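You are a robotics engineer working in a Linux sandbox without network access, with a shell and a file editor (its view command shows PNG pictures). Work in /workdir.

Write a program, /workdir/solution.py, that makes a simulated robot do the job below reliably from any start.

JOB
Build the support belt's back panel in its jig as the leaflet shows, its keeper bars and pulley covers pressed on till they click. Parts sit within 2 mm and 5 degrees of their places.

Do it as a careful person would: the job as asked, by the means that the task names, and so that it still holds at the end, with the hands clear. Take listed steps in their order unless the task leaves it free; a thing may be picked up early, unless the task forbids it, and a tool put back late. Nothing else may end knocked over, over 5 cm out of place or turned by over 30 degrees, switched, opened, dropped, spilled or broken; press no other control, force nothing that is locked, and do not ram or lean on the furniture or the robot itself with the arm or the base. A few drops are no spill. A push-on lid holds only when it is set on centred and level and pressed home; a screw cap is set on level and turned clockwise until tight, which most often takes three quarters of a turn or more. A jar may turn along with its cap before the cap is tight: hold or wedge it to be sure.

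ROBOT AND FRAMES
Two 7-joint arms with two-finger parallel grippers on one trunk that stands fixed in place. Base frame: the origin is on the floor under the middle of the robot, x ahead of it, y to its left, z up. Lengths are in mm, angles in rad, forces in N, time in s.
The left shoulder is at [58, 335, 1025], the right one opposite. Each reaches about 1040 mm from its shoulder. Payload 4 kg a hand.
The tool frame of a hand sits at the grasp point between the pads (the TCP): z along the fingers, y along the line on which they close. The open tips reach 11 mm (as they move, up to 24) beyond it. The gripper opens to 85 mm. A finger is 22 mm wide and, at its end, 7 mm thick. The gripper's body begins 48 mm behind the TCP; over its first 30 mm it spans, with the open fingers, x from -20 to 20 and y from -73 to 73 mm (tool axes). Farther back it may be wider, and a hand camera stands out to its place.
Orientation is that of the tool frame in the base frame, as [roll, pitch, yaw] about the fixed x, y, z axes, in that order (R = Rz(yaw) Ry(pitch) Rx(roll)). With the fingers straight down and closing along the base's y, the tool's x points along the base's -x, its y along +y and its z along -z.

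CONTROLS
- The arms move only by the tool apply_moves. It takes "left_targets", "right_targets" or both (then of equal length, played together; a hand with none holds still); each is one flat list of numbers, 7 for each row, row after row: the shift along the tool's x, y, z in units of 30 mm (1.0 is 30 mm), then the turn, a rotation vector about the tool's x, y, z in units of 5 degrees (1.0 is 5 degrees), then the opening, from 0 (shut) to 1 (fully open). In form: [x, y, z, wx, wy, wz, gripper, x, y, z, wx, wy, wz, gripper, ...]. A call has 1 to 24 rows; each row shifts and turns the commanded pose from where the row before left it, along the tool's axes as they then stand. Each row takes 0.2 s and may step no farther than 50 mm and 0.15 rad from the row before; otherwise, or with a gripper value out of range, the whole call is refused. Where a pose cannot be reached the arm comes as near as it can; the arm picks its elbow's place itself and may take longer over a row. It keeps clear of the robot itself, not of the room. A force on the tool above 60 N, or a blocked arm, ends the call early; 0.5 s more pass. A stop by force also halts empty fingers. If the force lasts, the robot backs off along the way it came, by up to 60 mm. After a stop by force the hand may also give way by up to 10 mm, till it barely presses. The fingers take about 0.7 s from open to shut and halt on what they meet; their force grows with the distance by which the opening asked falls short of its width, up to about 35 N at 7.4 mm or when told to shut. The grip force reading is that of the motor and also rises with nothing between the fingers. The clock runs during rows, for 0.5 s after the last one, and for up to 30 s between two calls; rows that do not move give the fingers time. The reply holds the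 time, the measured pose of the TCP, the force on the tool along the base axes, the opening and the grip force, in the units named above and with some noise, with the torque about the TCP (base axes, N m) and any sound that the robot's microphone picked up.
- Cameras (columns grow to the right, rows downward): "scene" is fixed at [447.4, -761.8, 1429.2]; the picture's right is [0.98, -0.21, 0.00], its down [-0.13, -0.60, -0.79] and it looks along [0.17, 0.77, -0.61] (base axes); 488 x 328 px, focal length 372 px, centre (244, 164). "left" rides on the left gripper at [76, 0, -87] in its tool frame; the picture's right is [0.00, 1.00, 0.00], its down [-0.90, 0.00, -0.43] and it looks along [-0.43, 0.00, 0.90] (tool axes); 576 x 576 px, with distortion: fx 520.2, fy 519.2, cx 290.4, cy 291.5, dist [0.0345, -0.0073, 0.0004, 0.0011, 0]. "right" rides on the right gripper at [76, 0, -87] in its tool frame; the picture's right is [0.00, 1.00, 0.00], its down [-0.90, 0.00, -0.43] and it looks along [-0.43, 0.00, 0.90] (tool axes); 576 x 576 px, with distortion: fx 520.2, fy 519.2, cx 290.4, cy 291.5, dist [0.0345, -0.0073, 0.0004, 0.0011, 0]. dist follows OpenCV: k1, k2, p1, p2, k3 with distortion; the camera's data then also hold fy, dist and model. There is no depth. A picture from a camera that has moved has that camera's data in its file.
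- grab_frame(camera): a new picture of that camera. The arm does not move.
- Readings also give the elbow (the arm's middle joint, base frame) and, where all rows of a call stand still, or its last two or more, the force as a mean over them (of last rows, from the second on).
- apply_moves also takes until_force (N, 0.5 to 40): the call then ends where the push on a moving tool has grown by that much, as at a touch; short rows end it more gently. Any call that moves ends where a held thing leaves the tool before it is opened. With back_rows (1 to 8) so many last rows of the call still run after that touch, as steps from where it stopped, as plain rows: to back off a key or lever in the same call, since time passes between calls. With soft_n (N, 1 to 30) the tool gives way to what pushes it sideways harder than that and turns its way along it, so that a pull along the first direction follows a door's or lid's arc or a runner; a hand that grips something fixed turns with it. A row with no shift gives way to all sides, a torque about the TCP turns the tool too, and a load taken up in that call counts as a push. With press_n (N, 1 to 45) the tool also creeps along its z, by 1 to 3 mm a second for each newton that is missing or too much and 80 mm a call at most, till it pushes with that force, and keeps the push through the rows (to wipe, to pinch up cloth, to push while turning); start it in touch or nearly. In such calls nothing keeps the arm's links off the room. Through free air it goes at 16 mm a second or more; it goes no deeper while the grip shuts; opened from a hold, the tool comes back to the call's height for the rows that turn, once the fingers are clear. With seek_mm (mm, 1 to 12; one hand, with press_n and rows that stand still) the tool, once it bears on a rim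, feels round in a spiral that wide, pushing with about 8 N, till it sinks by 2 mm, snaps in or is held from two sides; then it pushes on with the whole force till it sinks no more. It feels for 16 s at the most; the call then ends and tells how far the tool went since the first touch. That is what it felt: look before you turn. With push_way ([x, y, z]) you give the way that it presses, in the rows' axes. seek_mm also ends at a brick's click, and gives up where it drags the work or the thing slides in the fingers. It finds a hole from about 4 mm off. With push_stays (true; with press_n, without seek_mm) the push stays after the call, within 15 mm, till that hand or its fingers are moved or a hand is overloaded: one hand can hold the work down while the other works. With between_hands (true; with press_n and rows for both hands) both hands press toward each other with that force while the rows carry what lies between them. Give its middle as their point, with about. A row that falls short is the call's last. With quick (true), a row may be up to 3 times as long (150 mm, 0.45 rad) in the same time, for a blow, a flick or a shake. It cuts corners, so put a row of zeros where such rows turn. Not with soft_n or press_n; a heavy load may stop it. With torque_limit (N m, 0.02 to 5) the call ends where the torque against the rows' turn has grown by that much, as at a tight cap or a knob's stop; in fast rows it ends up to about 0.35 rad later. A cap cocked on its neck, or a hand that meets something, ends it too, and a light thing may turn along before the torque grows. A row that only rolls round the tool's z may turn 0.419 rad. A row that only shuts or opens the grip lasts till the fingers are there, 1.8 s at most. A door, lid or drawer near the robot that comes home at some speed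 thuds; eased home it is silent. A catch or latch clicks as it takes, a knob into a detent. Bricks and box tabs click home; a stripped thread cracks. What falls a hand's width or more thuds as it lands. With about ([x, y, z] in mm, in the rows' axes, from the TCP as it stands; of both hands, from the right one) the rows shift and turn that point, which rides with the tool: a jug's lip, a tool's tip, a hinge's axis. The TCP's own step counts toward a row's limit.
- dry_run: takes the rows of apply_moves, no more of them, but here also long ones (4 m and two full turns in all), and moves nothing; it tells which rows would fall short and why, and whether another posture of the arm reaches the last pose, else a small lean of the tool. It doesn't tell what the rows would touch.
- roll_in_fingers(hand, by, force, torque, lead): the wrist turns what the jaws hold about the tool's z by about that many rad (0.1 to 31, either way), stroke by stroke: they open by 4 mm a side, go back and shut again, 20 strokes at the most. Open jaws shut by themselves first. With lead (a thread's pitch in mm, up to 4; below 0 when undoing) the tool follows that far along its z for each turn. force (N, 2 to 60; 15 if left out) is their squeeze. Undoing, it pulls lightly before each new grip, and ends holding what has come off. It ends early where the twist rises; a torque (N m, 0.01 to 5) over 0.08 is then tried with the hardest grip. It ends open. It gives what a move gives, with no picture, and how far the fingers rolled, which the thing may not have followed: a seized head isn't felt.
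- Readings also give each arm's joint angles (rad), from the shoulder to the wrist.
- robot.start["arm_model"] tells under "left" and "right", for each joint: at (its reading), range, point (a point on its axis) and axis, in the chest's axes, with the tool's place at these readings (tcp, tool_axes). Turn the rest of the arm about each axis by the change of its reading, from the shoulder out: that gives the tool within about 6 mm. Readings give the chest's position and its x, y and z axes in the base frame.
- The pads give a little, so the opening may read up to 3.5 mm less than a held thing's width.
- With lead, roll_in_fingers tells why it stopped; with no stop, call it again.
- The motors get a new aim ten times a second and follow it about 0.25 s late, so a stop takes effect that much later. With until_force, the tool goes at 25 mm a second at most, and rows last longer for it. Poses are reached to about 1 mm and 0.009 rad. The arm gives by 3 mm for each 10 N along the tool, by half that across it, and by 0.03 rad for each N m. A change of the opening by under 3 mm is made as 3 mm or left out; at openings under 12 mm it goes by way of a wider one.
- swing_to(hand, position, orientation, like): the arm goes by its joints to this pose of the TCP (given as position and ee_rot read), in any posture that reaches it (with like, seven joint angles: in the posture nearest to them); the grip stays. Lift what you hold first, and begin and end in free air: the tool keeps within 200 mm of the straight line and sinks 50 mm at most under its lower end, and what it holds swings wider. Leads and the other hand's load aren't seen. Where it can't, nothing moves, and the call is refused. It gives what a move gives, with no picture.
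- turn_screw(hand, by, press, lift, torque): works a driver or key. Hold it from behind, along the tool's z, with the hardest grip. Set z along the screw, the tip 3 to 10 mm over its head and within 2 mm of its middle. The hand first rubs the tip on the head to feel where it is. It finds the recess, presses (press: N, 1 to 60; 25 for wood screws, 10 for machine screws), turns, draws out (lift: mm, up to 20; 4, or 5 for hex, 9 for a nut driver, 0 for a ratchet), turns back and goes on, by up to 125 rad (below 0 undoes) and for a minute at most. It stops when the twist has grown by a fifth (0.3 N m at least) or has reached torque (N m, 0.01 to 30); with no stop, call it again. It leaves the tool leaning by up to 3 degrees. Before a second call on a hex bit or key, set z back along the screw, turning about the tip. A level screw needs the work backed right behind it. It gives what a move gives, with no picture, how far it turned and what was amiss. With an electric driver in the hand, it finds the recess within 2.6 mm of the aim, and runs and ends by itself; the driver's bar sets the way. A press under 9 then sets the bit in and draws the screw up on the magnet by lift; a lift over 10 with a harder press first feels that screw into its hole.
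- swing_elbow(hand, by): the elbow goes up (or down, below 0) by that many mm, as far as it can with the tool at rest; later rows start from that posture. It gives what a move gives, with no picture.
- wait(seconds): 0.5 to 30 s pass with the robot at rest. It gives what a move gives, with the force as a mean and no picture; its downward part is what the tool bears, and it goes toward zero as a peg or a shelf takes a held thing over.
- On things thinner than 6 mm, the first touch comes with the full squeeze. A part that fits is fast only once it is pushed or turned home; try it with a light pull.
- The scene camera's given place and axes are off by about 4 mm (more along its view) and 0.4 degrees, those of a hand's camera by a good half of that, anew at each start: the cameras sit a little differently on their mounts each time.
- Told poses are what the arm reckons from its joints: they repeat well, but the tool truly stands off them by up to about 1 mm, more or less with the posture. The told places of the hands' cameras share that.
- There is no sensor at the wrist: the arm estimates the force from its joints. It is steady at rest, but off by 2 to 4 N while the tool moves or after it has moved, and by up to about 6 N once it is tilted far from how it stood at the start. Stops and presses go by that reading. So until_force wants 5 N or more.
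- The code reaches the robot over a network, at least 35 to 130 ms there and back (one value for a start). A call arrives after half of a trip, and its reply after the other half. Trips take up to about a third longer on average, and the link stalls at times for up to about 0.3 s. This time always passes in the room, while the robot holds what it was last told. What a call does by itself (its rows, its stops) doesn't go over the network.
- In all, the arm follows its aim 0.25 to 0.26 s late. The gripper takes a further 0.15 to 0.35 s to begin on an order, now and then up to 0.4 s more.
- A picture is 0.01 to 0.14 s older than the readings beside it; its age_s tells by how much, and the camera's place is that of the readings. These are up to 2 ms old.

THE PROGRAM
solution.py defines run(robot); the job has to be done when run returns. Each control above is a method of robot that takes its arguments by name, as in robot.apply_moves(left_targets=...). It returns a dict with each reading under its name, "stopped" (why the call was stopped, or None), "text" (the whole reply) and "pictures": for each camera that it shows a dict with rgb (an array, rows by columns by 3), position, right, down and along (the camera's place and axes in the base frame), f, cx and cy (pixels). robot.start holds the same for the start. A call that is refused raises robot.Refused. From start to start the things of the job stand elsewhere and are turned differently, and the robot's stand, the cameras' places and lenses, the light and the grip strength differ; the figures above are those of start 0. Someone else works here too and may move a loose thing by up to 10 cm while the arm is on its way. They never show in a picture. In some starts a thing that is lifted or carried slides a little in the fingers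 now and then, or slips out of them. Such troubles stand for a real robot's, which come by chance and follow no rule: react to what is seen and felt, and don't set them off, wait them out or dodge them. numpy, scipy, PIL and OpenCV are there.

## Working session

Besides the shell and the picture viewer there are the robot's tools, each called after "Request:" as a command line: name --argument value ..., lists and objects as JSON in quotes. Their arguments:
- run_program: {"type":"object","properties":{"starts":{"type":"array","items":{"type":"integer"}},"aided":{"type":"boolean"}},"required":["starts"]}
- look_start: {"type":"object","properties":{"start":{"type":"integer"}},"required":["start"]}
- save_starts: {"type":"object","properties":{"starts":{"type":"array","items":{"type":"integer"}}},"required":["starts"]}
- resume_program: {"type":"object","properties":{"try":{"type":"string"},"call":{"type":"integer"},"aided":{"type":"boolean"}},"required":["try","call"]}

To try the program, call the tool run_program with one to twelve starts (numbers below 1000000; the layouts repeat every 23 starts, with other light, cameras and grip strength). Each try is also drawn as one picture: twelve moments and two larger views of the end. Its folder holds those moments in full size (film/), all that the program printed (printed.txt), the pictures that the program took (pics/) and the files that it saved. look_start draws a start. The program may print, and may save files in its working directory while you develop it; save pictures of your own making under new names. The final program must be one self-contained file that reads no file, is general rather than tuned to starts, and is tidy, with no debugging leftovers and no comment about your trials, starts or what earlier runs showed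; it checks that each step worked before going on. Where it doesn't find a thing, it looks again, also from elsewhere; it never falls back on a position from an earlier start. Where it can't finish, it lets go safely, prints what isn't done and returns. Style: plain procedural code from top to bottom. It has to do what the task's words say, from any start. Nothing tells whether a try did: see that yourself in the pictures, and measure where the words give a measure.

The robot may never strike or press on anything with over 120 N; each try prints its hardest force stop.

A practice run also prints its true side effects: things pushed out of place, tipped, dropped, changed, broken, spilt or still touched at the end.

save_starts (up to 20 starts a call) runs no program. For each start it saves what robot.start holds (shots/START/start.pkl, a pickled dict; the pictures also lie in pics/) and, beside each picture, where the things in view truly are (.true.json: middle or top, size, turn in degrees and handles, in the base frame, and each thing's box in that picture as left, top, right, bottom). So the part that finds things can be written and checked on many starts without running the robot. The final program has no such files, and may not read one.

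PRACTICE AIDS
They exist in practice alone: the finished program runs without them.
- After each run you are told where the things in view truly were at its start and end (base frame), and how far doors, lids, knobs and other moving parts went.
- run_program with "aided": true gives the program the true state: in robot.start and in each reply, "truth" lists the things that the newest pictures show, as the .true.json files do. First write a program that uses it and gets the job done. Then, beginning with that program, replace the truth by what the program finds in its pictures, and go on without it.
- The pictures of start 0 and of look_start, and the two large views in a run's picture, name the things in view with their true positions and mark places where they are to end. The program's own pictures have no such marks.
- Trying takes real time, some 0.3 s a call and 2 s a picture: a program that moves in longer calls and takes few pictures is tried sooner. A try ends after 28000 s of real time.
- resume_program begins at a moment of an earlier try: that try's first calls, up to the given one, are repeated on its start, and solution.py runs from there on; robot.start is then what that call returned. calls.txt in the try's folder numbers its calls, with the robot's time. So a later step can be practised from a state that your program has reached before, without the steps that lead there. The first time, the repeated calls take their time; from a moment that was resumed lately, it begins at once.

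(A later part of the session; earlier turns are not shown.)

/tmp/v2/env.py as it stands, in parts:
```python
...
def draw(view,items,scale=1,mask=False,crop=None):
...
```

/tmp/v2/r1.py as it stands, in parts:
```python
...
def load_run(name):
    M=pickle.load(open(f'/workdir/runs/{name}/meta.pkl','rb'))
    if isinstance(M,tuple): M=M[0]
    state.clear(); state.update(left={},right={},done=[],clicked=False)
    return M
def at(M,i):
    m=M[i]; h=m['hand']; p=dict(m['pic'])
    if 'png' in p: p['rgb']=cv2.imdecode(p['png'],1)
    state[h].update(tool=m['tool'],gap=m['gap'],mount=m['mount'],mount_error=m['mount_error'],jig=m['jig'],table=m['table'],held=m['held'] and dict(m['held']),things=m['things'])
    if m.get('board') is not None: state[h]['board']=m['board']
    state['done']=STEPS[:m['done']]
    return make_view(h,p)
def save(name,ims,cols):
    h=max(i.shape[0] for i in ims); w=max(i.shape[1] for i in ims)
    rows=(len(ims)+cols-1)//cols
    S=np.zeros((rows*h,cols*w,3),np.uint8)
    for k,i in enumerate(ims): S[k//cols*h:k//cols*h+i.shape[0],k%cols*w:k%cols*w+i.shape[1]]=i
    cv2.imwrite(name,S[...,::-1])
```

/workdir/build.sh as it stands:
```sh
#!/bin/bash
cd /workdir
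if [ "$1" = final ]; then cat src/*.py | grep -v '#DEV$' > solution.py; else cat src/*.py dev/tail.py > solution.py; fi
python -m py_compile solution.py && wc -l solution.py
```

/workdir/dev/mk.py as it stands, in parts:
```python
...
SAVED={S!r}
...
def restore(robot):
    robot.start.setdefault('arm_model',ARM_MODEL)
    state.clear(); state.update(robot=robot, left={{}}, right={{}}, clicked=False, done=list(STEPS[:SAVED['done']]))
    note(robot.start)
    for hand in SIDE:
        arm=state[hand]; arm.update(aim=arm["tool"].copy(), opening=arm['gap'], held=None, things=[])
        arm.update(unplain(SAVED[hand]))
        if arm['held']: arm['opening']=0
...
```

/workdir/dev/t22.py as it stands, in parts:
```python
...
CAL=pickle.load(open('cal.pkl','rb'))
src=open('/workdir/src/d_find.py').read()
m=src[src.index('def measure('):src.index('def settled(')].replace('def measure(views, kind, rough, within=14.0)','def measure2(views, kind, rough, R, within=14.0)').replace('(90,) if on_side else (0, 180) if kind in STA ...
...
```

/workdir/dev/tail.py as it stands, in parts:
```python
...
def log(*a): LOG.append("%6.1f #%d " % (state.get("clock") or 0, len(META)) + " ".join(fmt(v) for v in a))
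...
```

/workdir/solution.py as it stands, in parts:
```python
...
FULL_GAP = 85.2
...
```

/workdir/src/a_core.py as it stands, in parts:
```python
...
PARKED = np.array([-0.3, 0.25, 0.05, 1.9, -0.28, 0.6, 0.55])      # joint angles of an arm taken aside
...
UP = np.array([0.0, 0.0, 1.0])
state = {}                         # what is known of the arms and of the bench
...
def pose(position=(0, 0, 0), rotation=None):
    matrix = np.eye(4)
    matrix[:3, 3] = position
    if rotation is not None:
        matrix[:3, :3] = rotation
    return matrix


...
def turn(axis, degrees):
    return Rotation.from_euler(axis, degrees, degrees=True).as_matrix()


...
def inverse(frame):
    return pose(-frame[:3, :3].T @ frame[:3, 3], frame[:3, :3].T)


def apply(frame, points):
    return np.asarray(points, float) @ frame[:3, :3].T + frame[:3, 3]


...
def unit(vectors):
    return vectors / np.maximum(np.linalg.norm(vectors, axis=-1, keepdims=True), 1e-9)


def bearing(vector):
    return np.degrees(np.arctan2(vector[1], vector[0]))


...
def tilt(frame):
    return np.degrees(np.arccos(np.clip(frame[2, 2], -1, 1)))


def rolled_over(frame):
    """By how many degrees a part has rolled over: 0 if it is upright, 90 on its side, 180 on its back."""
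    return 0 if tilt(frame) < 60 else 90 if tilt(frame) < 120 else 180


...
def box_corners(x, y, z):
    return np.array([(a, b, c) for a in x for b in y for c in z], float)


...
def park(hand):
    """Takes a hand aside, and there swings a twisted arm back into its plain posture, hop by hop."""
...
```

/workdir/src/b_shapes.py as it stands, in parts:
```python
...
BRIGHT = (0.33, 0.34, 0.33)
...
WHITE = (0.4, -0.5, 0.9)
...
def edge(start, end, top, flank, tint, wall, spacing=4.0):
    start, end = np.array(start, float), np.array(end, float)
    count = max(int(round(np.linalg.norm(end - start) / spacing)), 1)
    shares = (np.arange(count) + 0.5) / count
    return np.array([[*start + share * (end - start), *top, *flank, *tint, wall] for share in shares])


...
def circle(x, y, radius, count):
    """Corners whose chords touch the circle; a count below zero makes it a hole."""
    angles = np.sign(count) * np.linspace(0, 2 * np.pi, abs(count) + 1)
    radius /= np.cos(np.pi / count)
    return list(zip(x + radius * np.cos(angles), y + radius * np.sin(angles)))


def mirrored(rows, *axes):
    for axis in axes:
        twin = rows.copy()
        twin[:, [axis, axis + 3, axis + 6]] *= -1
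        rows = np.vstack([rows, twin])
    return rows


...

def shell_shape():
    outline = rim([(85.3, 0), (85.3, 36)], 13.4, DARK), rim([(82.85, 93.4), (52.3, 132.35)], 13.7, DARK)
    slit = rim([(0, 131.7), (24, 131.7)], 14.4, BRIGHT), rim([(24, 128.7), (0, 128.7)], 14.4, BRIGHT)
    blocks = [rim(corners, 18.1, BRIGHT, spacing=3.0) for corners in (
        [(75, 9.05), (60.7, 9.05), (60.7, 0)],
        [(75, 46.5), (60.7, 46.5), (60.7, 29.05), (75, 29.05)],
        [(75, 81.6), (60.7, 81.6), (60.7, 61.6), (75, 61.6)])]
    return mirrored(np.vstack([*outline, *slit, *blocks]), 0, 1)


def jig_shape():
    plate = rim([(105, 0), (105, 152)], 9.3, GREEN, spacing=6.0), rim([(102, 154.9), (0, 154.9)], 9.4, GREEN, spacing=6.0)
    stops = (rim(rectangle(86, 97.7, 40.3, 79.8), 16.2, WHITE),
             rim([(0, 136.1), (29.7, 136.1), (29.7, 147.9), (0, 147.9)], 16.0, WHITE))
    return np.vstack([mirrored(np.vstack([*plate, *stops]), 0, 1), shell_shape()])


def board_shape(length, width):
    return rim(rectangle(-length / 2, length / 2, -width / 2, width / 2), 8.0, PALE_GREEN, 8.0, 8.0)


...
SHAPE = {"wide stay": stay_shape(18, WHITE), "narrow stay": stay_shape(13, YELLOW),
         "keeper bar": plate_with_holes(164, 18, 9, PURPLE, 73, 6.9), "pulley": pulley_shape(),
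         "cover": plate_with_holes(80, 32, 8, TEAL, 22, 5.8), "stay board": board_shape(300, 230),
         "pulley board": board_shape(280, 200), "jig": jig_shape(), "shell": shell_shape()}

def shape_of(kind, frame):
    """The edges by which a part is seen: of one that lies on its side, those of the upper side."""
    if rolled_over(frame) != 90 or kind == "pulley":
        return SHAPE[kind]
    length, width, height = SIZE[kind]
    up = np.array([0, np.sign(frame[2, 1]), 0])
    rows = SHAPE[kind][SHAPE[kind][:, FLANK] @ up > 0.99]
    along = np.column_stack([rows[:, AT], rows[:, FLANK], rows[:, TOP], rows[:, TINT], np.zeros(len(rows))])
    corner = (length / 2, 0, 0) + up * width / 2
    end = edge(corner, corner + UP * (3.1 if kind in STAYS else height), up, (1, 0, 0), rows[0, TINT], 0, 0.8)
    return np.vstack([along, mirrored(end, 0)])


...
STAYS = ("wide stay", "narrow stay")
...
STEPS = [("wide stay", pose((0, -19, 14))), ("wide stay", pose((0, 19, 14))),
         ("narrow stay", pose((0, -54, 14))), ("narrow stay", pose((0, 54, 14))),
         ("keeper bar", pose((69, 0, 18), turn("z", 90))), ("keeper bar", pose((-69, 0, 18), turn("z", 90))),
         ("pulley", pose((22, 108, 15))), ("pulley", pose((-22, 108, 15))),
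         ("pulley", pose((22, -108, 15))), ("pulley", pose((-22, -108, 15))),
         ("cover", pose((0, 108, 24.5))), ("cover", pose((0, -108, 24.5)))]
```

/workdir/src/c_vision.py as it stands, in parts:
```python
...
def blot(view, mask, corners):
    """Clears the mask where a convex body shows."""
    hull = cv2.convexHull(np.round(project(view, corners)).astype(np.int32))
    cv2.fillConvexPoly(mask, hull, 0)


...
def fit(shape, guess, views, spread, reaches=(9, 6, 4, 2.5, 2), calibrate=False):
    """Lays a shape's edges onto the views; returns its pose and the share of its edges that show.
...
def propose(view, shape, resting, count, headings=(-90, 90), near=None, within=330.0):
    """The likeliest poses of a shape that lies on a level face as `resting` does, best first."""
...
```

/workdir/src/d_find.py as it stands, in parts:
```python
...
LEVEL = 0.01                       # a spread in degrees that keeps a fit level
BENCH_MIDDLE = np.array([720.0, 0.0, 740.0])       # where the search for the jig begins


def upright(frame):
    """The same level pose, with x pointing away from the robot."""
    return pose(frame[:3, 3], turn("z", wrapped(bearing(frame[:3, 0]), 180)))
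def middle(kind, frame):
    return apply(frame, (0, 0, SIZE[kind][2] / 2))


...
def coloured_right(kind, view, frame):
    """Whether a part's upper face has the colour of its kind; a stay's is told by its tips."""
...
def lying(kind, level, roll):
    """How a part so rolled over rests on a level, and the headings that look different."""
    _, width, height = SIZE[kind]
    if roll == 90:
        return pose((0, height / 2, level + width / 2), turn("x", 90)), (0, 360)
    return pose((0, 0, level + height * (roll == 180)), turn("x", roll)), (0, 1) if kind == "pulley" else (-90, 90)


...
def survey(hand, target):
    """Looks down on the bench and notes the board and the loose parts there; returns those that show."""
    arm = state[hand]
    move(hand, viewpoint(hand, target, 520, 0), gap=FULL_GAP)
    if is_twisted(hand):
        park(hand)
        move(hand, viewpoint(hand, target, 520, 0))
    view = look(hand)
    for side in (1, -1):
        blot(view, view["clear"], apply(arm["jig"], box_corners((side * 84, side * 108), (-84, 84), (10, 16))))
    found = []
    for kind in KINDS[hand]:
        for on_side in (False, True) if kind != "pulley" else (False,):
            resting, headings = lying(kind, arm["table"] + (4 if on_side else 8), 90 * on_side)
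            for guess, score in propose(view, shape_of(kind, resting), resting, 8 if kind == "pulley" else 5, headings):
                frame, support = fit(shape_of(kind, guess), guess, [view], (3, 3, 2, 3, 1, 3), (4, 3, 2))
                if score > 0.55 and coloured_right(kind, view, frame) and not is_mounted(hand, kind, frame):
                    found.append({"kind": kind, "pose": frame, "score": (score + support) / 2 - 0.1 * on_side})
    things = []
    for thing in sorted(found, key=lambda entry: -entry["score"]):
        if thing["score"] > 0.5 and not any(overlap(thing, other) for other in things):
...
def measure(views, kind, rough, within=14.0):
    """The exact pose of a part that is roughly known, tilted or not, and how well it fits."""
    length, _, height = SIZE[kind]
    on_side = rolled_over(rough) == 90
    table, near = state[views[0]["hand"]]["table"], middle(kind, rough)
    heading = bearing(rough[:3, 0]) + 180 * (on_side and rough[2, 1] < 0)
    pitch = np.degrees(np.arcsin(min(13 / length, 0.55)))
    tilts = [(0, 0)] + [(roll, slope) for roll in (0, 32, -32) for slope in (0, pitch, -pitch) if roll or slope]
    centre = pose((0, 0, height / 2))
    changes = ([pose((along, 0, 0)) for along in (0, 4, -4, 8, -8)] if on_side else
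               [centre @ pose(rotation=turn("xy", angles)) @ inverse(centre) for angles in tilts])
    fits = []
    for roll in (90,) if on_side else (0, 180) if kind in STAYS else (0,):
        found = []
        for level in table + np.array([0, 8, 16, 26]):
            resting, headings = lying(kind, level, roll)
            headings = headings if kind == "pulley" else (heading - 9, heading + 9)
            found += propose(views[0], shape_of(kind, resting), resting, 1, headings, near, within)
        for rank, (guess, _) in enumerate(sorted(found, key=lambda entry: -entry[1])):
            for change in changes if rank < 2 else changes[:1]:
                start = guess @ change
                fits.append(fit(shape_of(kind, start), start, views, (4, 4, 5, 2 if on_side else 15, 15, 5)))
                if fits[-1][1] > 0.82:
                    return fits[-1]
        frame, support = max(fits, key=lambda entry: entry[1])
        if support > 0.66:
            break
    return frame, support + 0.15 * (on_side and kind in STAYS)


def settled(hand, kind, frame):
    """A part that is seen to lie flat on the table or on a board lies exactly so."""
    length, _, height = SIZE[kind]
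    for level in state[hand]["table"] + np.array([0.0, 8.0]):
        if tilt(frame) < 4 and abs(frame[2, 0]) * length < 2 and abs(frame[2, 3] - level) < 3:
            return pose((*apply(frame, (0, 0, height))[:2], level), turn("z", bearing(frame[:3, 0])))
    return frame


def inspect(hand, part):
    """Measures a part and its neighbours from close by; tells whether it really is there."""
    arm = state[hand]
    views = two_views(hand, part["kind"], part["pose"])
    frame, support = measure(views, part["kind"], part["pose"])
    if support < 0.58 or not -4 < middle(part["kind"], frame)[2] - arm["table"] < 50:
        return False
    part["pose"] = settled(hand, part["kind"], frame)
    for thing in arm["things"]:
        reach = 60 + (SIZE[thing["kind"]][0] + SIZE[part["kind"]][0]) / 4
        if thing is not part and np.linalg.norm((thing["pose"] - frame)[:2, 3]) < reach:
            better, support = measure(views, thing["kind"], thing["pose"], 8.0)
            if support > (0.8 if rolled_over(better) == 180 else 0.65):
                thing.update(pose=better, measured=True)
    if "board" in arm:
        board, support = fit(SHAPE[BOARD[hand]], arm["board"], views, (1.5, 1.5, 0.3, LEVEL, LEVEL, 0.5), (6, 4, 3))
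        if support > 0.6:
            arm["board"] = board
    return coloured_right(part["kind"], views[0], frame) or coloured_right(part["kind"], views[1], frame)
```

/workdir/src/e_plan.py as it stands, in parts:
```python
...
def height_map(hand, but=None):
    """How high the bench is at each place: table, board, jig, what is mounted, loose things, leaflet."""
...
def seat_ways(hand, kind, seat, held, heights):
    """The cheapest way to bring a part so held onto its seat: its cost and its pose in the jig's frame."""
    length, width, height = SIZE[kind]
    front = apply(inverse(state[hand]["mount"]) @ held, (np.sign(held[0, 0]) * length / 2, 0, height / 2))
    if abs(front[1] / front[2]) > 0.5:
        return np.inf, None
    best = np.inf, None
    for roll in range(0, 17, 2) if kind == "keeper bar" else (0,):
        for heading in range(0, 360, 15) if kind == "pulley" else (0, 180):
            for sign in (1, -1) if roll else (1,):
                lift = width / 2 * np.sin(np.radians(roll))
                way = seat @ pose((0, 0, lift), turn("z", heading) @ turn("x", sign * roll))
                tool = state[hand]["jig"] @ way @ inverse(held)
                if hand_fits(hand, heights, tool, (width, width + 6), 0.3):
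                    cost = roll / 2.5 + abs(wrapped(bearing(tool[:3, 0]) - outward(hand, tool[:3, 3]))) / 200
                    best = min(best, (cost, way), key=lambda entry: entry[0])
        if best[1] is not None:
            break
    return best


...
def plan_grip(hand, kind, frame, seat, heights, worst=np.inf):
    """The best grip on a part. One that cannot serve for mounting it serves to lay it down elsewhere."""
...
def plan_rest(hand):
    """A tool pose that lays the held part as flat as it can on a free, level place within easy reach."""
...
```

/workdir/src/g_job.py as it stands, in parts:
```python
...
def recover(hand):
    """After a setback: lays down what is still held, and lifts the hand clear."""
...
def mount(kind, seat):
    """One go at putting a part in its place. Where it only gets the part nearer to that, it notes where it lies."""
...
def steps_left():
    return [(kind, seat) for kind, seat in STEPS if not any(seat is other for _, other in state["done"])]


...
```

View /workdir/pics/q1.png

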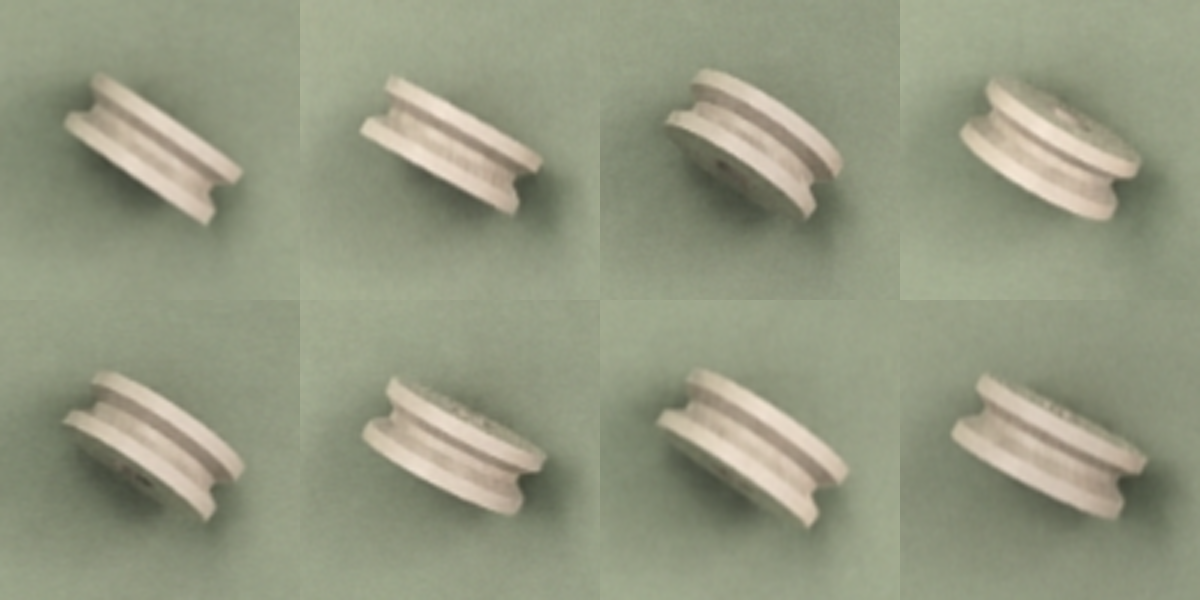

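```bash
cd /workdir && cp -r src /tmp/src_029 && python3 - <<'E'
def sub(p,a,b):
    s=open(p).read(); assert s.count(a)==1,(p,a,s.count(a)); open(p,'w').write(s.replace(a,b))
b='src/b_shapes.py'; d='src/d_find.py'; e='src/e_plan.py'
sub(b,'''def shell_shape():''','''def standing_pulley_shape():
    """A pulley that stands on its rim, with y up, shows the upper arcs and the ends of its two flanges."""
    arc = np.array([(x, y, 0) for x, y in circle(0, 0, 12, 28)[2:13]])
    rows = [edge(start + z * UP, end + z * UP, unit(start + end), out * UP, tint, 0) for start, end in zip(arc, arc[1:])
            for z, out, tint in ((0, -1, WHITE), (2.2, 1, BRIGHT), (6.8, -1, BRIGHT), (9, 1, WHITE))]
    ends = [edge((12, 0, z), (12, 0, z + 2.2), (0, 1, 0), (1, 0, 0), WHITE, 0, 0.7) for z in (0, 6.8)]
    return np.vstack([*rows, mirrored(np.vstack(ends), 0)])


def shell_shape():''')
sub(b,'''"pulley board": board_shape(280, 200), "jig": jig_shape(), "shell": shell_shape()}''',
      '''"pulley board": board_shape(280, 200), "jig": jig_shape(), "shell": shell_shape(),
         "standing pulley": standing_pulley_shape()}''')
sub(b,'''    if rolled_over(frame) != 90 or kind == "pulley":
        return SHAPE[kind]
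''','''    if rolled_over(frame) != 90:
        return SHAPE[kind]
    if kind == "pulley":
        return SHAPE["standing pulley"]
''')
sub(d,'''        for on_side in (False, True) if kind != "pulley" else (False,):''','''        for on_side in (False, True):''')
sub(d,'''    changes = ([pose((along, 0, 0)) for along in (0, 4, -4, 8, -8)] if on_side else
               [centre @ pose(rotation=turn("xy", angles)) @ inverse(centre) for angles in tilts])
    fits = []
    for roll in (90,) if on_side else (0, 180) if kind in STAYS else (0,):
        found = []
''','''    fits = []
    for roll in (0, 90) if kind == "pulley" else (90,) if on_side else (0, 180) if kind in STAYS else (0,):
        changes = ([pose((along, 0, 0)) for along in (0, 4, -4, 8, -8)] if roll == 90 else
                   [centre @ pose(rotation=turn("xy", angles)) @ inverse(centre) for angles in tilts])
        found = []
''')
sub(d,'''(4, 4, 5, 2 if on_side else 15, 15, 5)''','''(4, 4, 5, 2 if roll == 90 else 15, 15, 5)''')
sub(d,'''    """A part that is seen to lie flat on the table or on a board lies exactly so."""''',
      '''    """A part that is seen to lie flat on the table or on a board lies exactly so; a tilted pulley's y points uphill."""''')
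sub(d,'''turn("z", bearing(frame[:3, 0])))
    return frame
''','''turn("z", bearing(frame[:3, 0])))
    return frame @ pose(rotation=turn("z", bearing(frame[2, :2]) - 90)) if kind == "pulley" else frame
''')
sub(d,'''(0.8 if rolled_over(better) == 180 else 0.65)''','''(0.65 if rolled_over(better) == rolled_over(thing["pose"]) else 0.8)''')
sub(e,'''        for heading in range(0, 360, 15) if kind == "pulley" else (0, 180):
            pivot''','''        for heading in range(0, 360, 15) if kind == "pulley" and not over else (0, 180):
            pivot''')
E
./build.sh && cd dev && cat > r11.py <<'E'
from r1 import *
import r1,env
env.move=lambda *a,**k:None
M=load_run('029_start246')
for i in range(90,100):
    v=at(M,i); env.look=lambda h:v; a=state['right']; a['things']=[]; a['joints']=PARKED
    t0=time.process_time(); th=survey('right',a['jig'][:3,3]+(-30,-305,8))
    print(i,'%.1fs'%(time.process_time()-t0),[(t['kind'],middle(t['kind'],t['pose']).round(),round(bearing(t['pose'][:3,0])),rolled_over(t['pose']),round(t['score'],2)) for t in th])
    resting,h=lying('pulley',a['table']+4,90)
    for g,s in propose(v,shape_of('pulley',resting),resting,3,h):
        f,sup=fit(shape_of('pulley',g),g,[v],(3,3,2,3,1,3),(4,3,2)); print('     ',middle('pulley',f),'%.2f %.2f'%(s,sup),coloured_right('pulley',v,f))
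M=load_run('030_start246'); ims=[]
for i in range(0,8,2):
    vs=[at(M,i),at(M,i+1)]
    for rough in (pose((685,-360,748)),):
        t0=time.process_time(); f,s=measure(vs,'pulley',rough); f=settled('right','pulley',f)
        print(i,middle('pulley',f),'%.0f %.0f %.2f'%(bearing(f[:3,0]),tilt(f),s),coloured_right('pulley',vs[0],f),coloured_right('pulley',vs[1],f),'%.1fs'%(time.process_time()-t0))
    ims+=[draw(v,[(shape_of('pulley',f),f)],3,crop=300) for v in vs]
save('/workdir/pics/q1.png',ims,4)
a=state['right']; part=dict(kind='pulley',pose=f); a['things']=[t for t in a['things']]+[part]
g=plan_grip('right','pulley',f,STEPS[9][1],height_map('right',but=part)); print(g)
a['held']=dict(kind='pulley',pose=inverse(g['tool'])@f,width=g['width']); a['tool']=g['tool']; a['things']=a['things'][:-1]
T=plan_rest('right'); print(T,tilt(T@a['held']['pose']),T@a['held']['pose'])
E
python3 r11.py
```

```text
1596 solution.py
90 2.2s [('cover', array([ 746., -372.,  751.]), 76, 0, np.float64(0.88)), ('cover', array([ 801., -270.,  753.]), 73, 0, np.float64(0.78)), ('pulley', array([ 689., -363.,  755.]), 57, 90, np.float64(0.7))]
      [ 689.32 -363.33  755.3 ] 0.75 0.85 True
      [ 941.54 -243.    754.97] 0.50 0.27 False
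      [ 944.51 -203.49  755.43] 0.49 0.41 True
91 2.2s [('cover', array([ 747., -372.,  751.]), 75, 0, np.float64(0.9)), ('cover', array([ 802., -270.,  753.]), 73, 0, np.float64(0.81)), ('pulley', array([ 690., -363.,  755.]), 57, 90, np.float64(0.73))]
      [ 689.63 -363.37  754.99] 0.80 0.87 True
      [ 947.53 -202.3   754.71] 0.56 0.40 True
      [ 954.75 -131.12  755.51] 0.50 0.29 False
92 2.1s [('cover', array([ 801., -270.,  752.]), 73, 0, np.float64(0.88)), ('cover', array([ 746., -372.,  752.]), 75, 0, np.float64(0.87)), ('pulley', array([ 688., -366.,  755.]), -129, 90, np.float64(0.58))]
      [ 687.92 -366.38  755.09] 0.65 0.70 True
      [ 944.57 -218.28  755.02] 0.56 0.39 True
      [ 947.29 -177.13  755.33] 0.54 0.31 False
93 2.2s [('cover', array([ 747., -372.,  751.]), 76, 0, np.float64(0.91)), ('cover', array([ 802., -270.,  752.]), 73, 0, np.float64(0.84)), ('pulley', array([ 689., -363.,  755.]), -128, 90, np.float64(0.67))]
      [ 689.06 -362.7   755.33] 0.73 0.81 True
      [ 941.68 -198.51  755.41] 0.54 0.38 True
      [1087.65 -230.23  755.05] 0.53 0.40 True
94 2.2s [('cover', array([ 747., -372.,  751.]), 76, 0, np.float64(0.87)), ('cover', array([ 801., -270.,  753.]), 73, 0, np.float64(0.77)), ('pulley', array([ 690., -364.,  755.]), -128, 90, np.float64(0.58))]
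      [ 690.27 -363.74  754.9 ] 0.70 0.67 True
      [ 702.69 -190.23  755.26] 0.46 0.29 True
      [ 723.84 -199.17  755.12] 0.45 0.29 True
95 2.1s [('cover', array([ 747., -373.,  753.]), 76, 0, np.float64(0.81)), ('pulley', array([ 690., -362.,  755.]), -122, 90, np.float64(0.68)), ('cover', array([ 801., -272.,  752.]), 73, 0, np.float64(0.67))]
      [ 689.76 -362.32  755.07] 0.71 0.86 True
      [ 948.49 -260.48  754.99] 0.53 0.27 False
      [ 890.17 -267.94  754.39] 0.41 0.25 False
96 2.2s [('cover', array([ 802., -270.,  751.]), 73, 0, np.float64(0.88)), ('cover', array([ 746., -372.,  752.]), 75, 0, np.float64(0.86)), ('pulley', array([ 690., -365.,  756.]), 58, 90, np.float64(0.53))]
      [ 690.46 -364.62  755.63] 0.63 0.63 True
      [ 702.37 -185.63  755.12] 0.49 0.31 True
      [ 737.17 -187.09  755.73] 0.48 0.30 True
97 2.1s []
      [ 946.38 -192.64  755.09] 0.74 0.54 False
      [ 949.97 -169.78  755.  ] 0.70 0.51 False
      [920.94 -80.95 754.61] 0.59 0.41 False
98 1.9s []
      [765.74 -97.25 754.95] 0.47 0.34 True
      [ 735.14 -176.65  755.35] 0.47 0.23 True
      [765.74   8.83 755.62] 0.47 0.27 True
99 2.0s []
      [920.96 -81.   755.37] 0.59 0.42 False
      [914.62  23.64 755.22] 0.53 0.37 False
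      [924.2  -56.12 755.91] 0.52 0.36 False
0 [ 689.35 -363.31  760.66] 55 90 0.91 True True 0.3s
2 [ 689.44 -363.29  759.48] 55 90 0.90 True True 0.4s
4 [ 689.46 -363.61  758.36] 55 90 0.88 True True 0.4s
6 [ 689.34 -363.14  759.55] 55 90 0.89 True True 0.3s
{'cost': np.float64(7.291025569874034), 'tool': array([[   0.57,    0.82,    0.05,  688.48],
       [   0.82,   -0.57,    0.07, -364.35],
       [   0.09,    0.  ,   -1.  ,  790.6 ],
       [   0.  ,    0.  ,    0.  ,    1.  ]]), 'turn': array([[1., 0., 0., 0.],
       [0., 1., 0., 0.],
       [0., 0., 1., 0.],
       [0., 0., 0., 1.]]), 'gap': 21, 'width': 9, 'direct': False}
[[   1.     -0.      0.09  636.24]
 [   0.07   -0.6    -0.8  -336.55]
 [   0.05    0.8    -0.6   777.54]
 [   0.      0.      0.      1.  ]] 36.810276747569134 [[   1.      0.     -0.    637.72]
 [   0.      0.8    -0.6  -358.72]
 [  -0.      0.6     0.8   755.33]
 [   0.      0.      0.      1.  ]]
```

View /workdir/pics/q1.png

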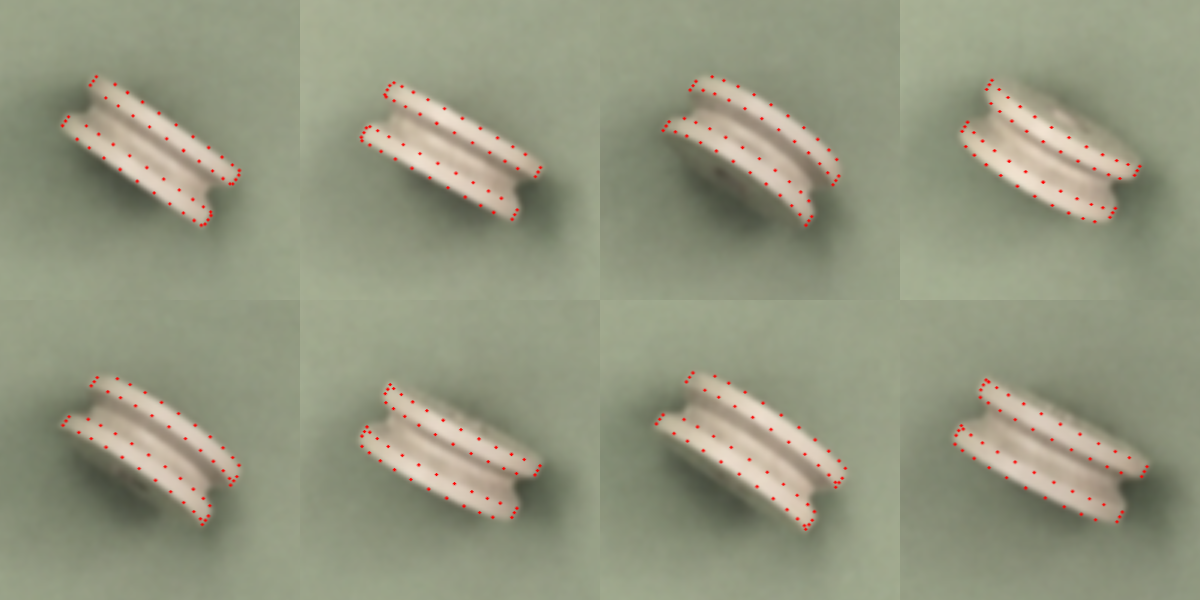

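```bash
cd /workdir && python3 - <<'E'
def sub(p,a,b):
    s=open(p).read(); assert s.count(a)==1,(p,a,s.count(a)); open(p,'w').write(s.replace(a,b))
d='src/d_find.py'
sub(d,'''    for side in (1, -1):
        blot(view, view["clear"], apply(arm["jig"], box_corners((side * 84, side * 108), (-84, 84), (10, 16))))
''','''    for lookalike in LOOKALIKES:
        blot(view, view["clear"], apply(arm["jig"], lookalike))
''')
sub(d,'''BENCH_MIDDLE = np.array([720.0, 0.0, 740.0])       # where the search for the jig begins
''','''BENCH_MIDDLE = np.array([720.0, 0.0, 740.0])       # where the search for the jig begins
# What is not searched for parts, in the jig's frame: its white stops and the leaflet behind it.
LOOKALIKES = (box_corners((84, 108), (-84, 84), (10, 16)), box_corners((-108, -84), (-84, 84), (10, 16)),
              box_corners((170, 500), (-270, 270), (0,)))
''')
E
cd dev && cat > body22.py <<'E'
def run(robot):
    restore(robot)
    state["working"] = "right"
    for go in range(5):
        if len(state["done"]) > SAVED["done"]: break
        try:
            mount(*steps_left()[0])
        except Setback as setback:
            log("SETBACK", setback); state["last_seen"] = recover(state["working"])
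    park(state["working"])
E
python3 mk.py 029_start246 90 body22.py
```

```text
call ['299', '481.4', 's', 'grab_frame']
```

Request:
resume_program --try "029_start246" --call 299

```text
start 246: the program ran to its end; ended at 550 s after 43 calls; force stops 0; side effects: none; picture: runs/031_start246/film.png
truly, at the start (base frame, mm): wide stay middle [635.0, 359.0, 755.0], turned -89.0 degrees; wide stay middle [638.0, 251.0, 755.0], turned -89.0 degrees; narrow stay middle [636.0, 305.0, 755.0], turned -89.0 degrees; narrow stay middle [656.0, 173.0, 755.0], turned -76.0 degrees; lace pulley middle [542.0, -225.0, 749.0], turned 3.0 degrees; lace pulley middle [600.0, -235.0, 752.0], turned 126.0 degrees; lace pulley middle [553.0, -352.0, 752.0], turned 51.0 degrees; lace pulley middle [685.0, -363.0, 752.0], turned 92.0 degrees; keeper bar middle [757.0, 282.0, 752.0], turned -89.0 degrees; pulley cover middle [802.0, -269.0, 752.0], turned -17.0 degrees; keeper bar middle [838.0, 352.0, 752.0], turned -83.0 degrees; pulley cover middle [747.0, -372.0, 752.0], turned 166.0 degrees; pulley board middle [690.0, -330.0, 744.0], turned -90.0 degrees; back shell middle [720.0, -45.0, 760.0], turned -90.0 degrees; panel jig middle [720.0, -45.0, 748.0], turned -90.0 degrees; stay board middle [692.0, 280.0, 744.0], turned -89.0 degrees
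truly, at the end (base frame, mm): wide stay middle [721.0, -64.0, 761.0], turned -90.0 degrees; wide stay middle [721.0, -26.0, 761.0], turned -90.0 degrees; narrow stay middle [721.0, -99.0, 761.0], turned -90.0 degrees; narrow stay middle [720.0, 9.0, 761.0], turned -90.0 degrees; lace pulley middle [743.0, 63.0, 759.0], turned 36.0 degrees; lace pulley middle [743.0, -153.0, 759.0], turned 126.0 degrees; lace pulley middle [699.0, 63.0, 759.0], turned 80.0 degrees; lace pulley middle [699.0, -153.0, 759.0], turned -98.0 degrees; keeper bar middle [790.0, -45.0, 763.0], turned -90.0 degrees; pulley cover middle [802.0, -269.0, 752.0], turned -17.0 degrees; keeper bar middle [652.0, -45.0, 763.0], turned -90.0 degrees; pulley cover middle [747.0, -372.0, 752.0], turned 166.0 degrees; pulley board middle [690.0, -330.0, 744.0], turned -90.0 degrees; stay board middle [692.0, 280.0, 744.0], turned -89.0 degrees
```

```bash
cd /workdir && ./build.sh && cut -c1-260 runs/031_start246/log.txt
```

```text
1599 solution.py
 482.5 #1 survey [ 690.43 -349.97  747.24] ((cover [ 747. -372.  747.] 0.87) (cover [ 802. -270.  749.] 0.78) (pulley [ 686. -361.  755.] 0.68))
 488.7 #3 part [ 685.48 -360.66  760.84] 54.97 89.97 (7.29 False 21 [ 0.09 -1.   -0.   -1.49 31.05  4.5 ])
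 493.1 #4 hover [-0.7  -0.17  0.14] [0.09 0.03 0.21] 0.77
 497.9 #4 gripped 8.80 [0.1 0.3 0.2] [ 0.7 -0.9 -0.2]
 499.8 #4 lay down [ 637.89 -358.43  755.22] 36.81
 515.1 #5 survey [ 637.89 -358.43  747.24] ((pulley [ 640. -360.  747.] 0.95) (cover [ 748. -372.  747.] 0.89) (cover [ 802. -270.  749.] 0.80))
 521.8 #7 part [ 639.1  -360.45  747.24] 0.00 0.00 (0.19 True 36 [ 0.42 -0.   -0.91 -7.82  0.   27.78])
 523.8 #8 hover [-0.32 -0.24  0.02] [0. 0. 0.] 0.80
 528.9 #8 gripped 22.40 [0.14 0.08 0.37] [ 0.3  0.6 -0.1]
 534.0 #9 held [-0.8  -0.14  0.  ] [ 0. -0. -0.] 0.78 loose z 1.1 pitch -9.9 
 534.0 #9 shell [720.01 -44.96 738.97] -0.09 [-0.43  0.01 -0.27]
 535.8 #10 held [ 0.03 -0.02  0.  ] [ 0. -0. -0.] 0.75 loose z 1.1 pitch -9.8 
 535.8 #10 shell [720.06 -45.08 738.84] -0.05 [ 0.06 -0.12 -0.13]
 539.8 #10 insert pulley 0 short 0.4 [0.95 0.49] [ 0.4 -0.3  1.5]
 547.8 #12 misfit pulley [ 0.69 -0.15  0.6 ] [0.69 0.15 0.92] 0.77
```

```bash
cd /workdir && grep -h -B3 "held thing left" runs/02[2-9]_start*/log.txt | grep -E "gripped|held thing left|lay down" | cut -c1-130; grep -c "held thing left" runs/02[2-9]_start*/log.txt | grep -v ":0" | tr '\n' ' '; ls runs/02[2-9]_start*/log.txt | wc -l
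```

```text
 233.4 #48 gripped 18.00 [-0.22 -0.15  0.59] [0.9 0.3 0.5]
 240.6 #48   move left [699.2  62.9 818.8] off [0.25 5.38 0.37] stopped in row 24 (left hand): the held thing left the tool; the c
 376.3 #66 gripped 17.90 [-0.16  0.47 -0.21] [-0.2 -0.5  2.2]
 383.1 #66   move left [678.6  -0.4 817.8] off [-7.43 31.07 -0.07] stopped in row 22 (left hand): the held thing left the tool; th
 526.5 #112 gripped 32.00 [0.57 0.19 0.28] [ 0.4  0.4 -0.2]
 527.8 #112   move right [ 799.9 -300.8  812.1] off [ 0.01 -0.08 -5.03] stopped in row 5 (right hand): the held thing left the too
 287.9 #62 gripped 12.90 [ 0.16 -0.28 -0.23] [-0.6 -0.6  1.2]
 291.1 #62   move left [632.  316.1 823.2] off [-85.34 207.67   0.44] stopped in row 5 (left hand): the held thing left the tool; 
 438.1 #87 gripped 22.40 [ 0.06 -0.41  0.26] [-0.4 -1.   0.2]
 441.9 #87   move right [ 709.6 -155.   818.8] off [-24.37   0.16   0.51] stopped in row 8 (right hand): the held thing left the t
 283.2 #58   move left [821.5 288.9 782.3] off [ 1.26 -1.86  6.71] stopped in row 3 (left hand): the held thing left the tool; the
 503.2 #104 gripped 31.90 [-0.19 -0.63 -0.31] [-0.4 -1.   1.8]
 506.2 #104   move right [ 621.4 -206.1  816.3] off [ -96.6  -369.73   -0.75] stopped in row 5 (right hand): the held thing left t
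  93.0 #16 gripped 18.10 [ 0.59 -0.01  0.25] [-0.9 -1.3  2.7]
  99.2 #16   move left [763.6 -16.5 822.4] off [-2.07 -1.53 -0.37] stopped in row 20 (left hand): the held thing left the tool; th
 206.7 #40 gripped 12.90 [-0.11  0.02 -0.12] [ 0.2 -2.3  0.6]
 209.9 #40   move left [649.7 208.3 822.8] off [-65.47 197.92   0.21] stopped in row 5 (left hand): the held thing left the tool; 
 148.1 #27 gripped 18.00 [0.51 0.1  0.13] [ 0.  -0.6  3. ]
 151.5 #27   move left [652.5 145.9 822.8] off [-64.19 171.61   0.76] stopped in row 5 (left hand): the held thing left the tool; 
 304.1 #58 gripped 18.00 [-0.08 -0.06  0.95] [0.6 0.8 0.3]
 307.3 #58   move left [699.7 254.7 818.1] off [-84.88 293.42   0.27] stopped in row 4 (left hand): the held thing left the tool; 
 612.0 #119 gripped 32.10 [ 0.13 -0.27 -0.21] [ 0.3 -0.5  0.9]
 615.9 #119   move right [ 684.2 -249.5  817.1] off [ -33.11 -312.43    0.38] stopped in row 6 (right hand): the held thing left t
 338.2 #61 gripped 18.80 [ 1.49 -1.47  5.71] [0.6 0.3 3.8]
 339.3 #61   move left [817.  287.4 793.2] off [ -0.9   1.7 -29.3] stopped in row 3 (left hand): the held thing left the tool; the
 262.8 #54 gripped 18.10 [ 0.37  0.01 -0.42] [2.2 0.8 1.7]
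 266.2 #54   move left [700.9 242.  817.1] off [  0.18 251.32  -0.82] stopped in row 6 (left hand): the held thing left the tool; 
 350.1 #67 gripped 18.10 [-0.15  0.41  0.32] [ 0.2  0.1 -2.2]
 351.8 #67 lay down [701.24 352.11 748.48] 0.00
 353.6 #67   move left [726.3 417.7 815.6] off [103.46  65.52   0.  ] stopped in row 5 (left hand): the held thing left the tool; 
 331.0 #61 gripped 18.80 [0.89 0.53 3.41] [0.  1.3 3.3]
 339.9 #62 lay down [630.29   9.99 740.66] 0.00
 345.7 #62   move left [630.2 -40.6 771.3] off [-0.09 -0.4   0.17] stopped in row 7 (left hand): the held thing left the tool; the
 240.7 #50 gripped 12.80 [0.11 0.01 0.27] [ 0.2 -1.1  0.6]
 243.8 #50   move left [660.5  54.3 824.4] off [-55.86  96.81   0.1 ] stopped in row 4 (left hand): the held thing left the tool; 
 474.2 #90 gripped 24.00 [ 0.07 -0.53  0.27] [ 1.9  0.7 -0.2]
 476.0 #90   move right [ 677.8 -363.2  817.5] off [0.73 0.34 0.36] stopped in row 6 (right hand): the held thing left the tool; t
 144.8 #30 gripped 18.00 [ 0.55 -0.25  0.15] [0.4 1.3 0.3]
 150.5 #30   move left [717.1 -27.4 822.2] off [-0.14 -0.66 -1.02] stopped in row 18 (left hand): the held thing left the tool; th
 343.4 #69 gripped 18.70 [ 1.01 -0.69  3.23] [-1.7  1.5  3.6]
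 347.2 #69   move left [694.8 247.7 816.3] off [ 43.58 320.96  -2.93] stopped in row 8 (left hand): the held thing left the tool; 
runs/022_start4/log.txt:1 runs/022_start8/log.txt:1 runs/023_start7/log.txt:1 runs/023_start9/log.txt:1 runs/024_start16/log.txt:1 runs/024_start19/log.txt:1 runs/024_start20/log.txt:1 runs/027_start116/log.txt:1 runs/027_start118/log.txt:1 runs/027_start128/log.txt:3 runs/027_start134/log.txt:1 runs/028_start211/log.txt:2 runs/029_start231/log.txt:1 runs/029_start238/log.txt:1 runs/029_start246/log.txt:1 runs/029_start249/log.txt:2 50
```

```bash
cd /workdir && cat > dev/chaos.py <<'E'

# DEV ONLY: drops
import random
_carry, _wake = carry, wake
class Dropper:
    def __init__(self, robot):
        self.r, self.armed = robot, None
        self.rng = random.Random(int(robot.start["pictures"]["scene"]["rgb"].sum()))
    def __getattr__(self, name): return getattr(self.r, name)
    def apply_moves(self, **kw):
        if not self.armed: return self.r.apply_moves(**kw)
        hand, self.armed = self.armed, None
        rows = np.reshape(kw[hand + "_targets"], (-1, 7)).copy()
        k = min(int(len(rows) * self.rng.random() ** 0.7), 20)
        rows = np.vstack([rows, np.zeros((4, 7))])[:k + 4]
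        rows[k:, 6] = (state[hand]["held"]["width"] + 7) / FULL_GAP
        self.r.apply_moves(**{hand + "_targets": rows.ravel().tolist()})
        reply = dict(self.r.apply_moves(**{hand + "_targets": [0.0] * 21}))
        reply["stopped"] = "CHAOS DROP " + state[hand]["held"]["kind"]
        state["drops"] = state.get("drops", 0) + 1
        return reply
def wake(robot): _wake(Dropper(robot))
def carry(hand, goal):
    R = state["robot"]; key = ("dropped", len(state["done"]))
    if state.get(key, 0) < 2 and R.rng.random() < 0.42:
        R.armed = hand; state[key] = state.get(key, 0) + 1
    _carry(hand, goal)
E
cat > build.sh <<'E'
#!/bin/bash
cd /workdir
if [ "$1" = final ]; then cat src/*.py | grep -v '#DEV$' > solution.py
elif [ "$1" = chaos ]; then cat src/*.py dev/tail.py dev/chaos.py > solution.py
else cat src/*.py dev/tail.py > solution.py; fi
python -m py_compile solution.py && wc -l solution.py
E
./build.sh chaos; cat lg3.sh lg2.sh
```

```text
1626 solution.py
#!/bin/bash
# only the steps that were not plain
./lg2.sh "$@" | grep -vP '^\d+#\d+ [a-z ]+: s P\(t\d+ dir\)( i\S+){1,2}( p\d\d| <snap>)* M\([^)]*\)$' | cut -c1-300
#!/bin/bash
# lg2.sh RUN... : only what went amiss
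for r in "$@"; do
echo "## $r"
python - "$r" <<'PY'
import sys,re
lines=open('/workdir/runs/%s/log.txt'%sys.argv[1]).read().splitlines()
out=[];cur=None
for l in lines:
    m=re.match(r'\s*([\d.]+) #(\d+) (.*)',l)
    if not m: out.append('\n'+l[:160]); continue
    t,n,s=m.groups()
    if s.startswith('====='): out.append('\n%s#%s %s:'%(t.split('.')[0],n,s[6:].split('[')[0].strip()))
    elif s.startswith('part'): 
        q=re.match(r'part \[(.*?)\] (\S+) (\S+) (.*)',s); out.append(' P(t%.0f %s)'%(float(q.group(3)),'none' if q.group(4)=='None' else 'dir' if 'True' in q.group(4) else 'stage'))
    elif s.startswith('insert'): out.append(' i'+re.search(r'short (\S+)',s).group(1))
    elif s.startswith('SETBACK'): out.append(' [#%s %s]'%(n,s[8:]))
    elif s.startswith('not confirmed'): out.append(' NC#%s'%n)
    elif s.startswith('lay down'): out.append(' lay#%s'%n)
    elif s.startswith('misfit'):
        v=re.findall(r'\[(.*?)\]',s); a=[float(x) for x in v[0].split()]; b=[float(x) for x in v[1].split()]
        out.append(' M(%.1f %.1f %.1f|%.1f s%s)'%(a[0],a[1],a[2],b[2],s.split()[-1]))
    elif 'SLID' in s: out.append(' SLID#%s'%n)
    elif 'heard' in s: out.append(' <'+s.split('heard')[1].strip(': ')[:22]+'>')
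    elif s.startswith('pressed') and ('True' in s or 'False' in s): out.append(' p'+s.split()[2])
    elif s.startswith('survey'): out.append(' s')
    elif s.split()[0] in ('DRAG','UNWIND','DETOUR','CHECK','REDO'): out.append(' %s#%s'%(s.split()[0],n))
print(''.join(out).strip(), '| end', lines[-1][:7])
PY
done
```

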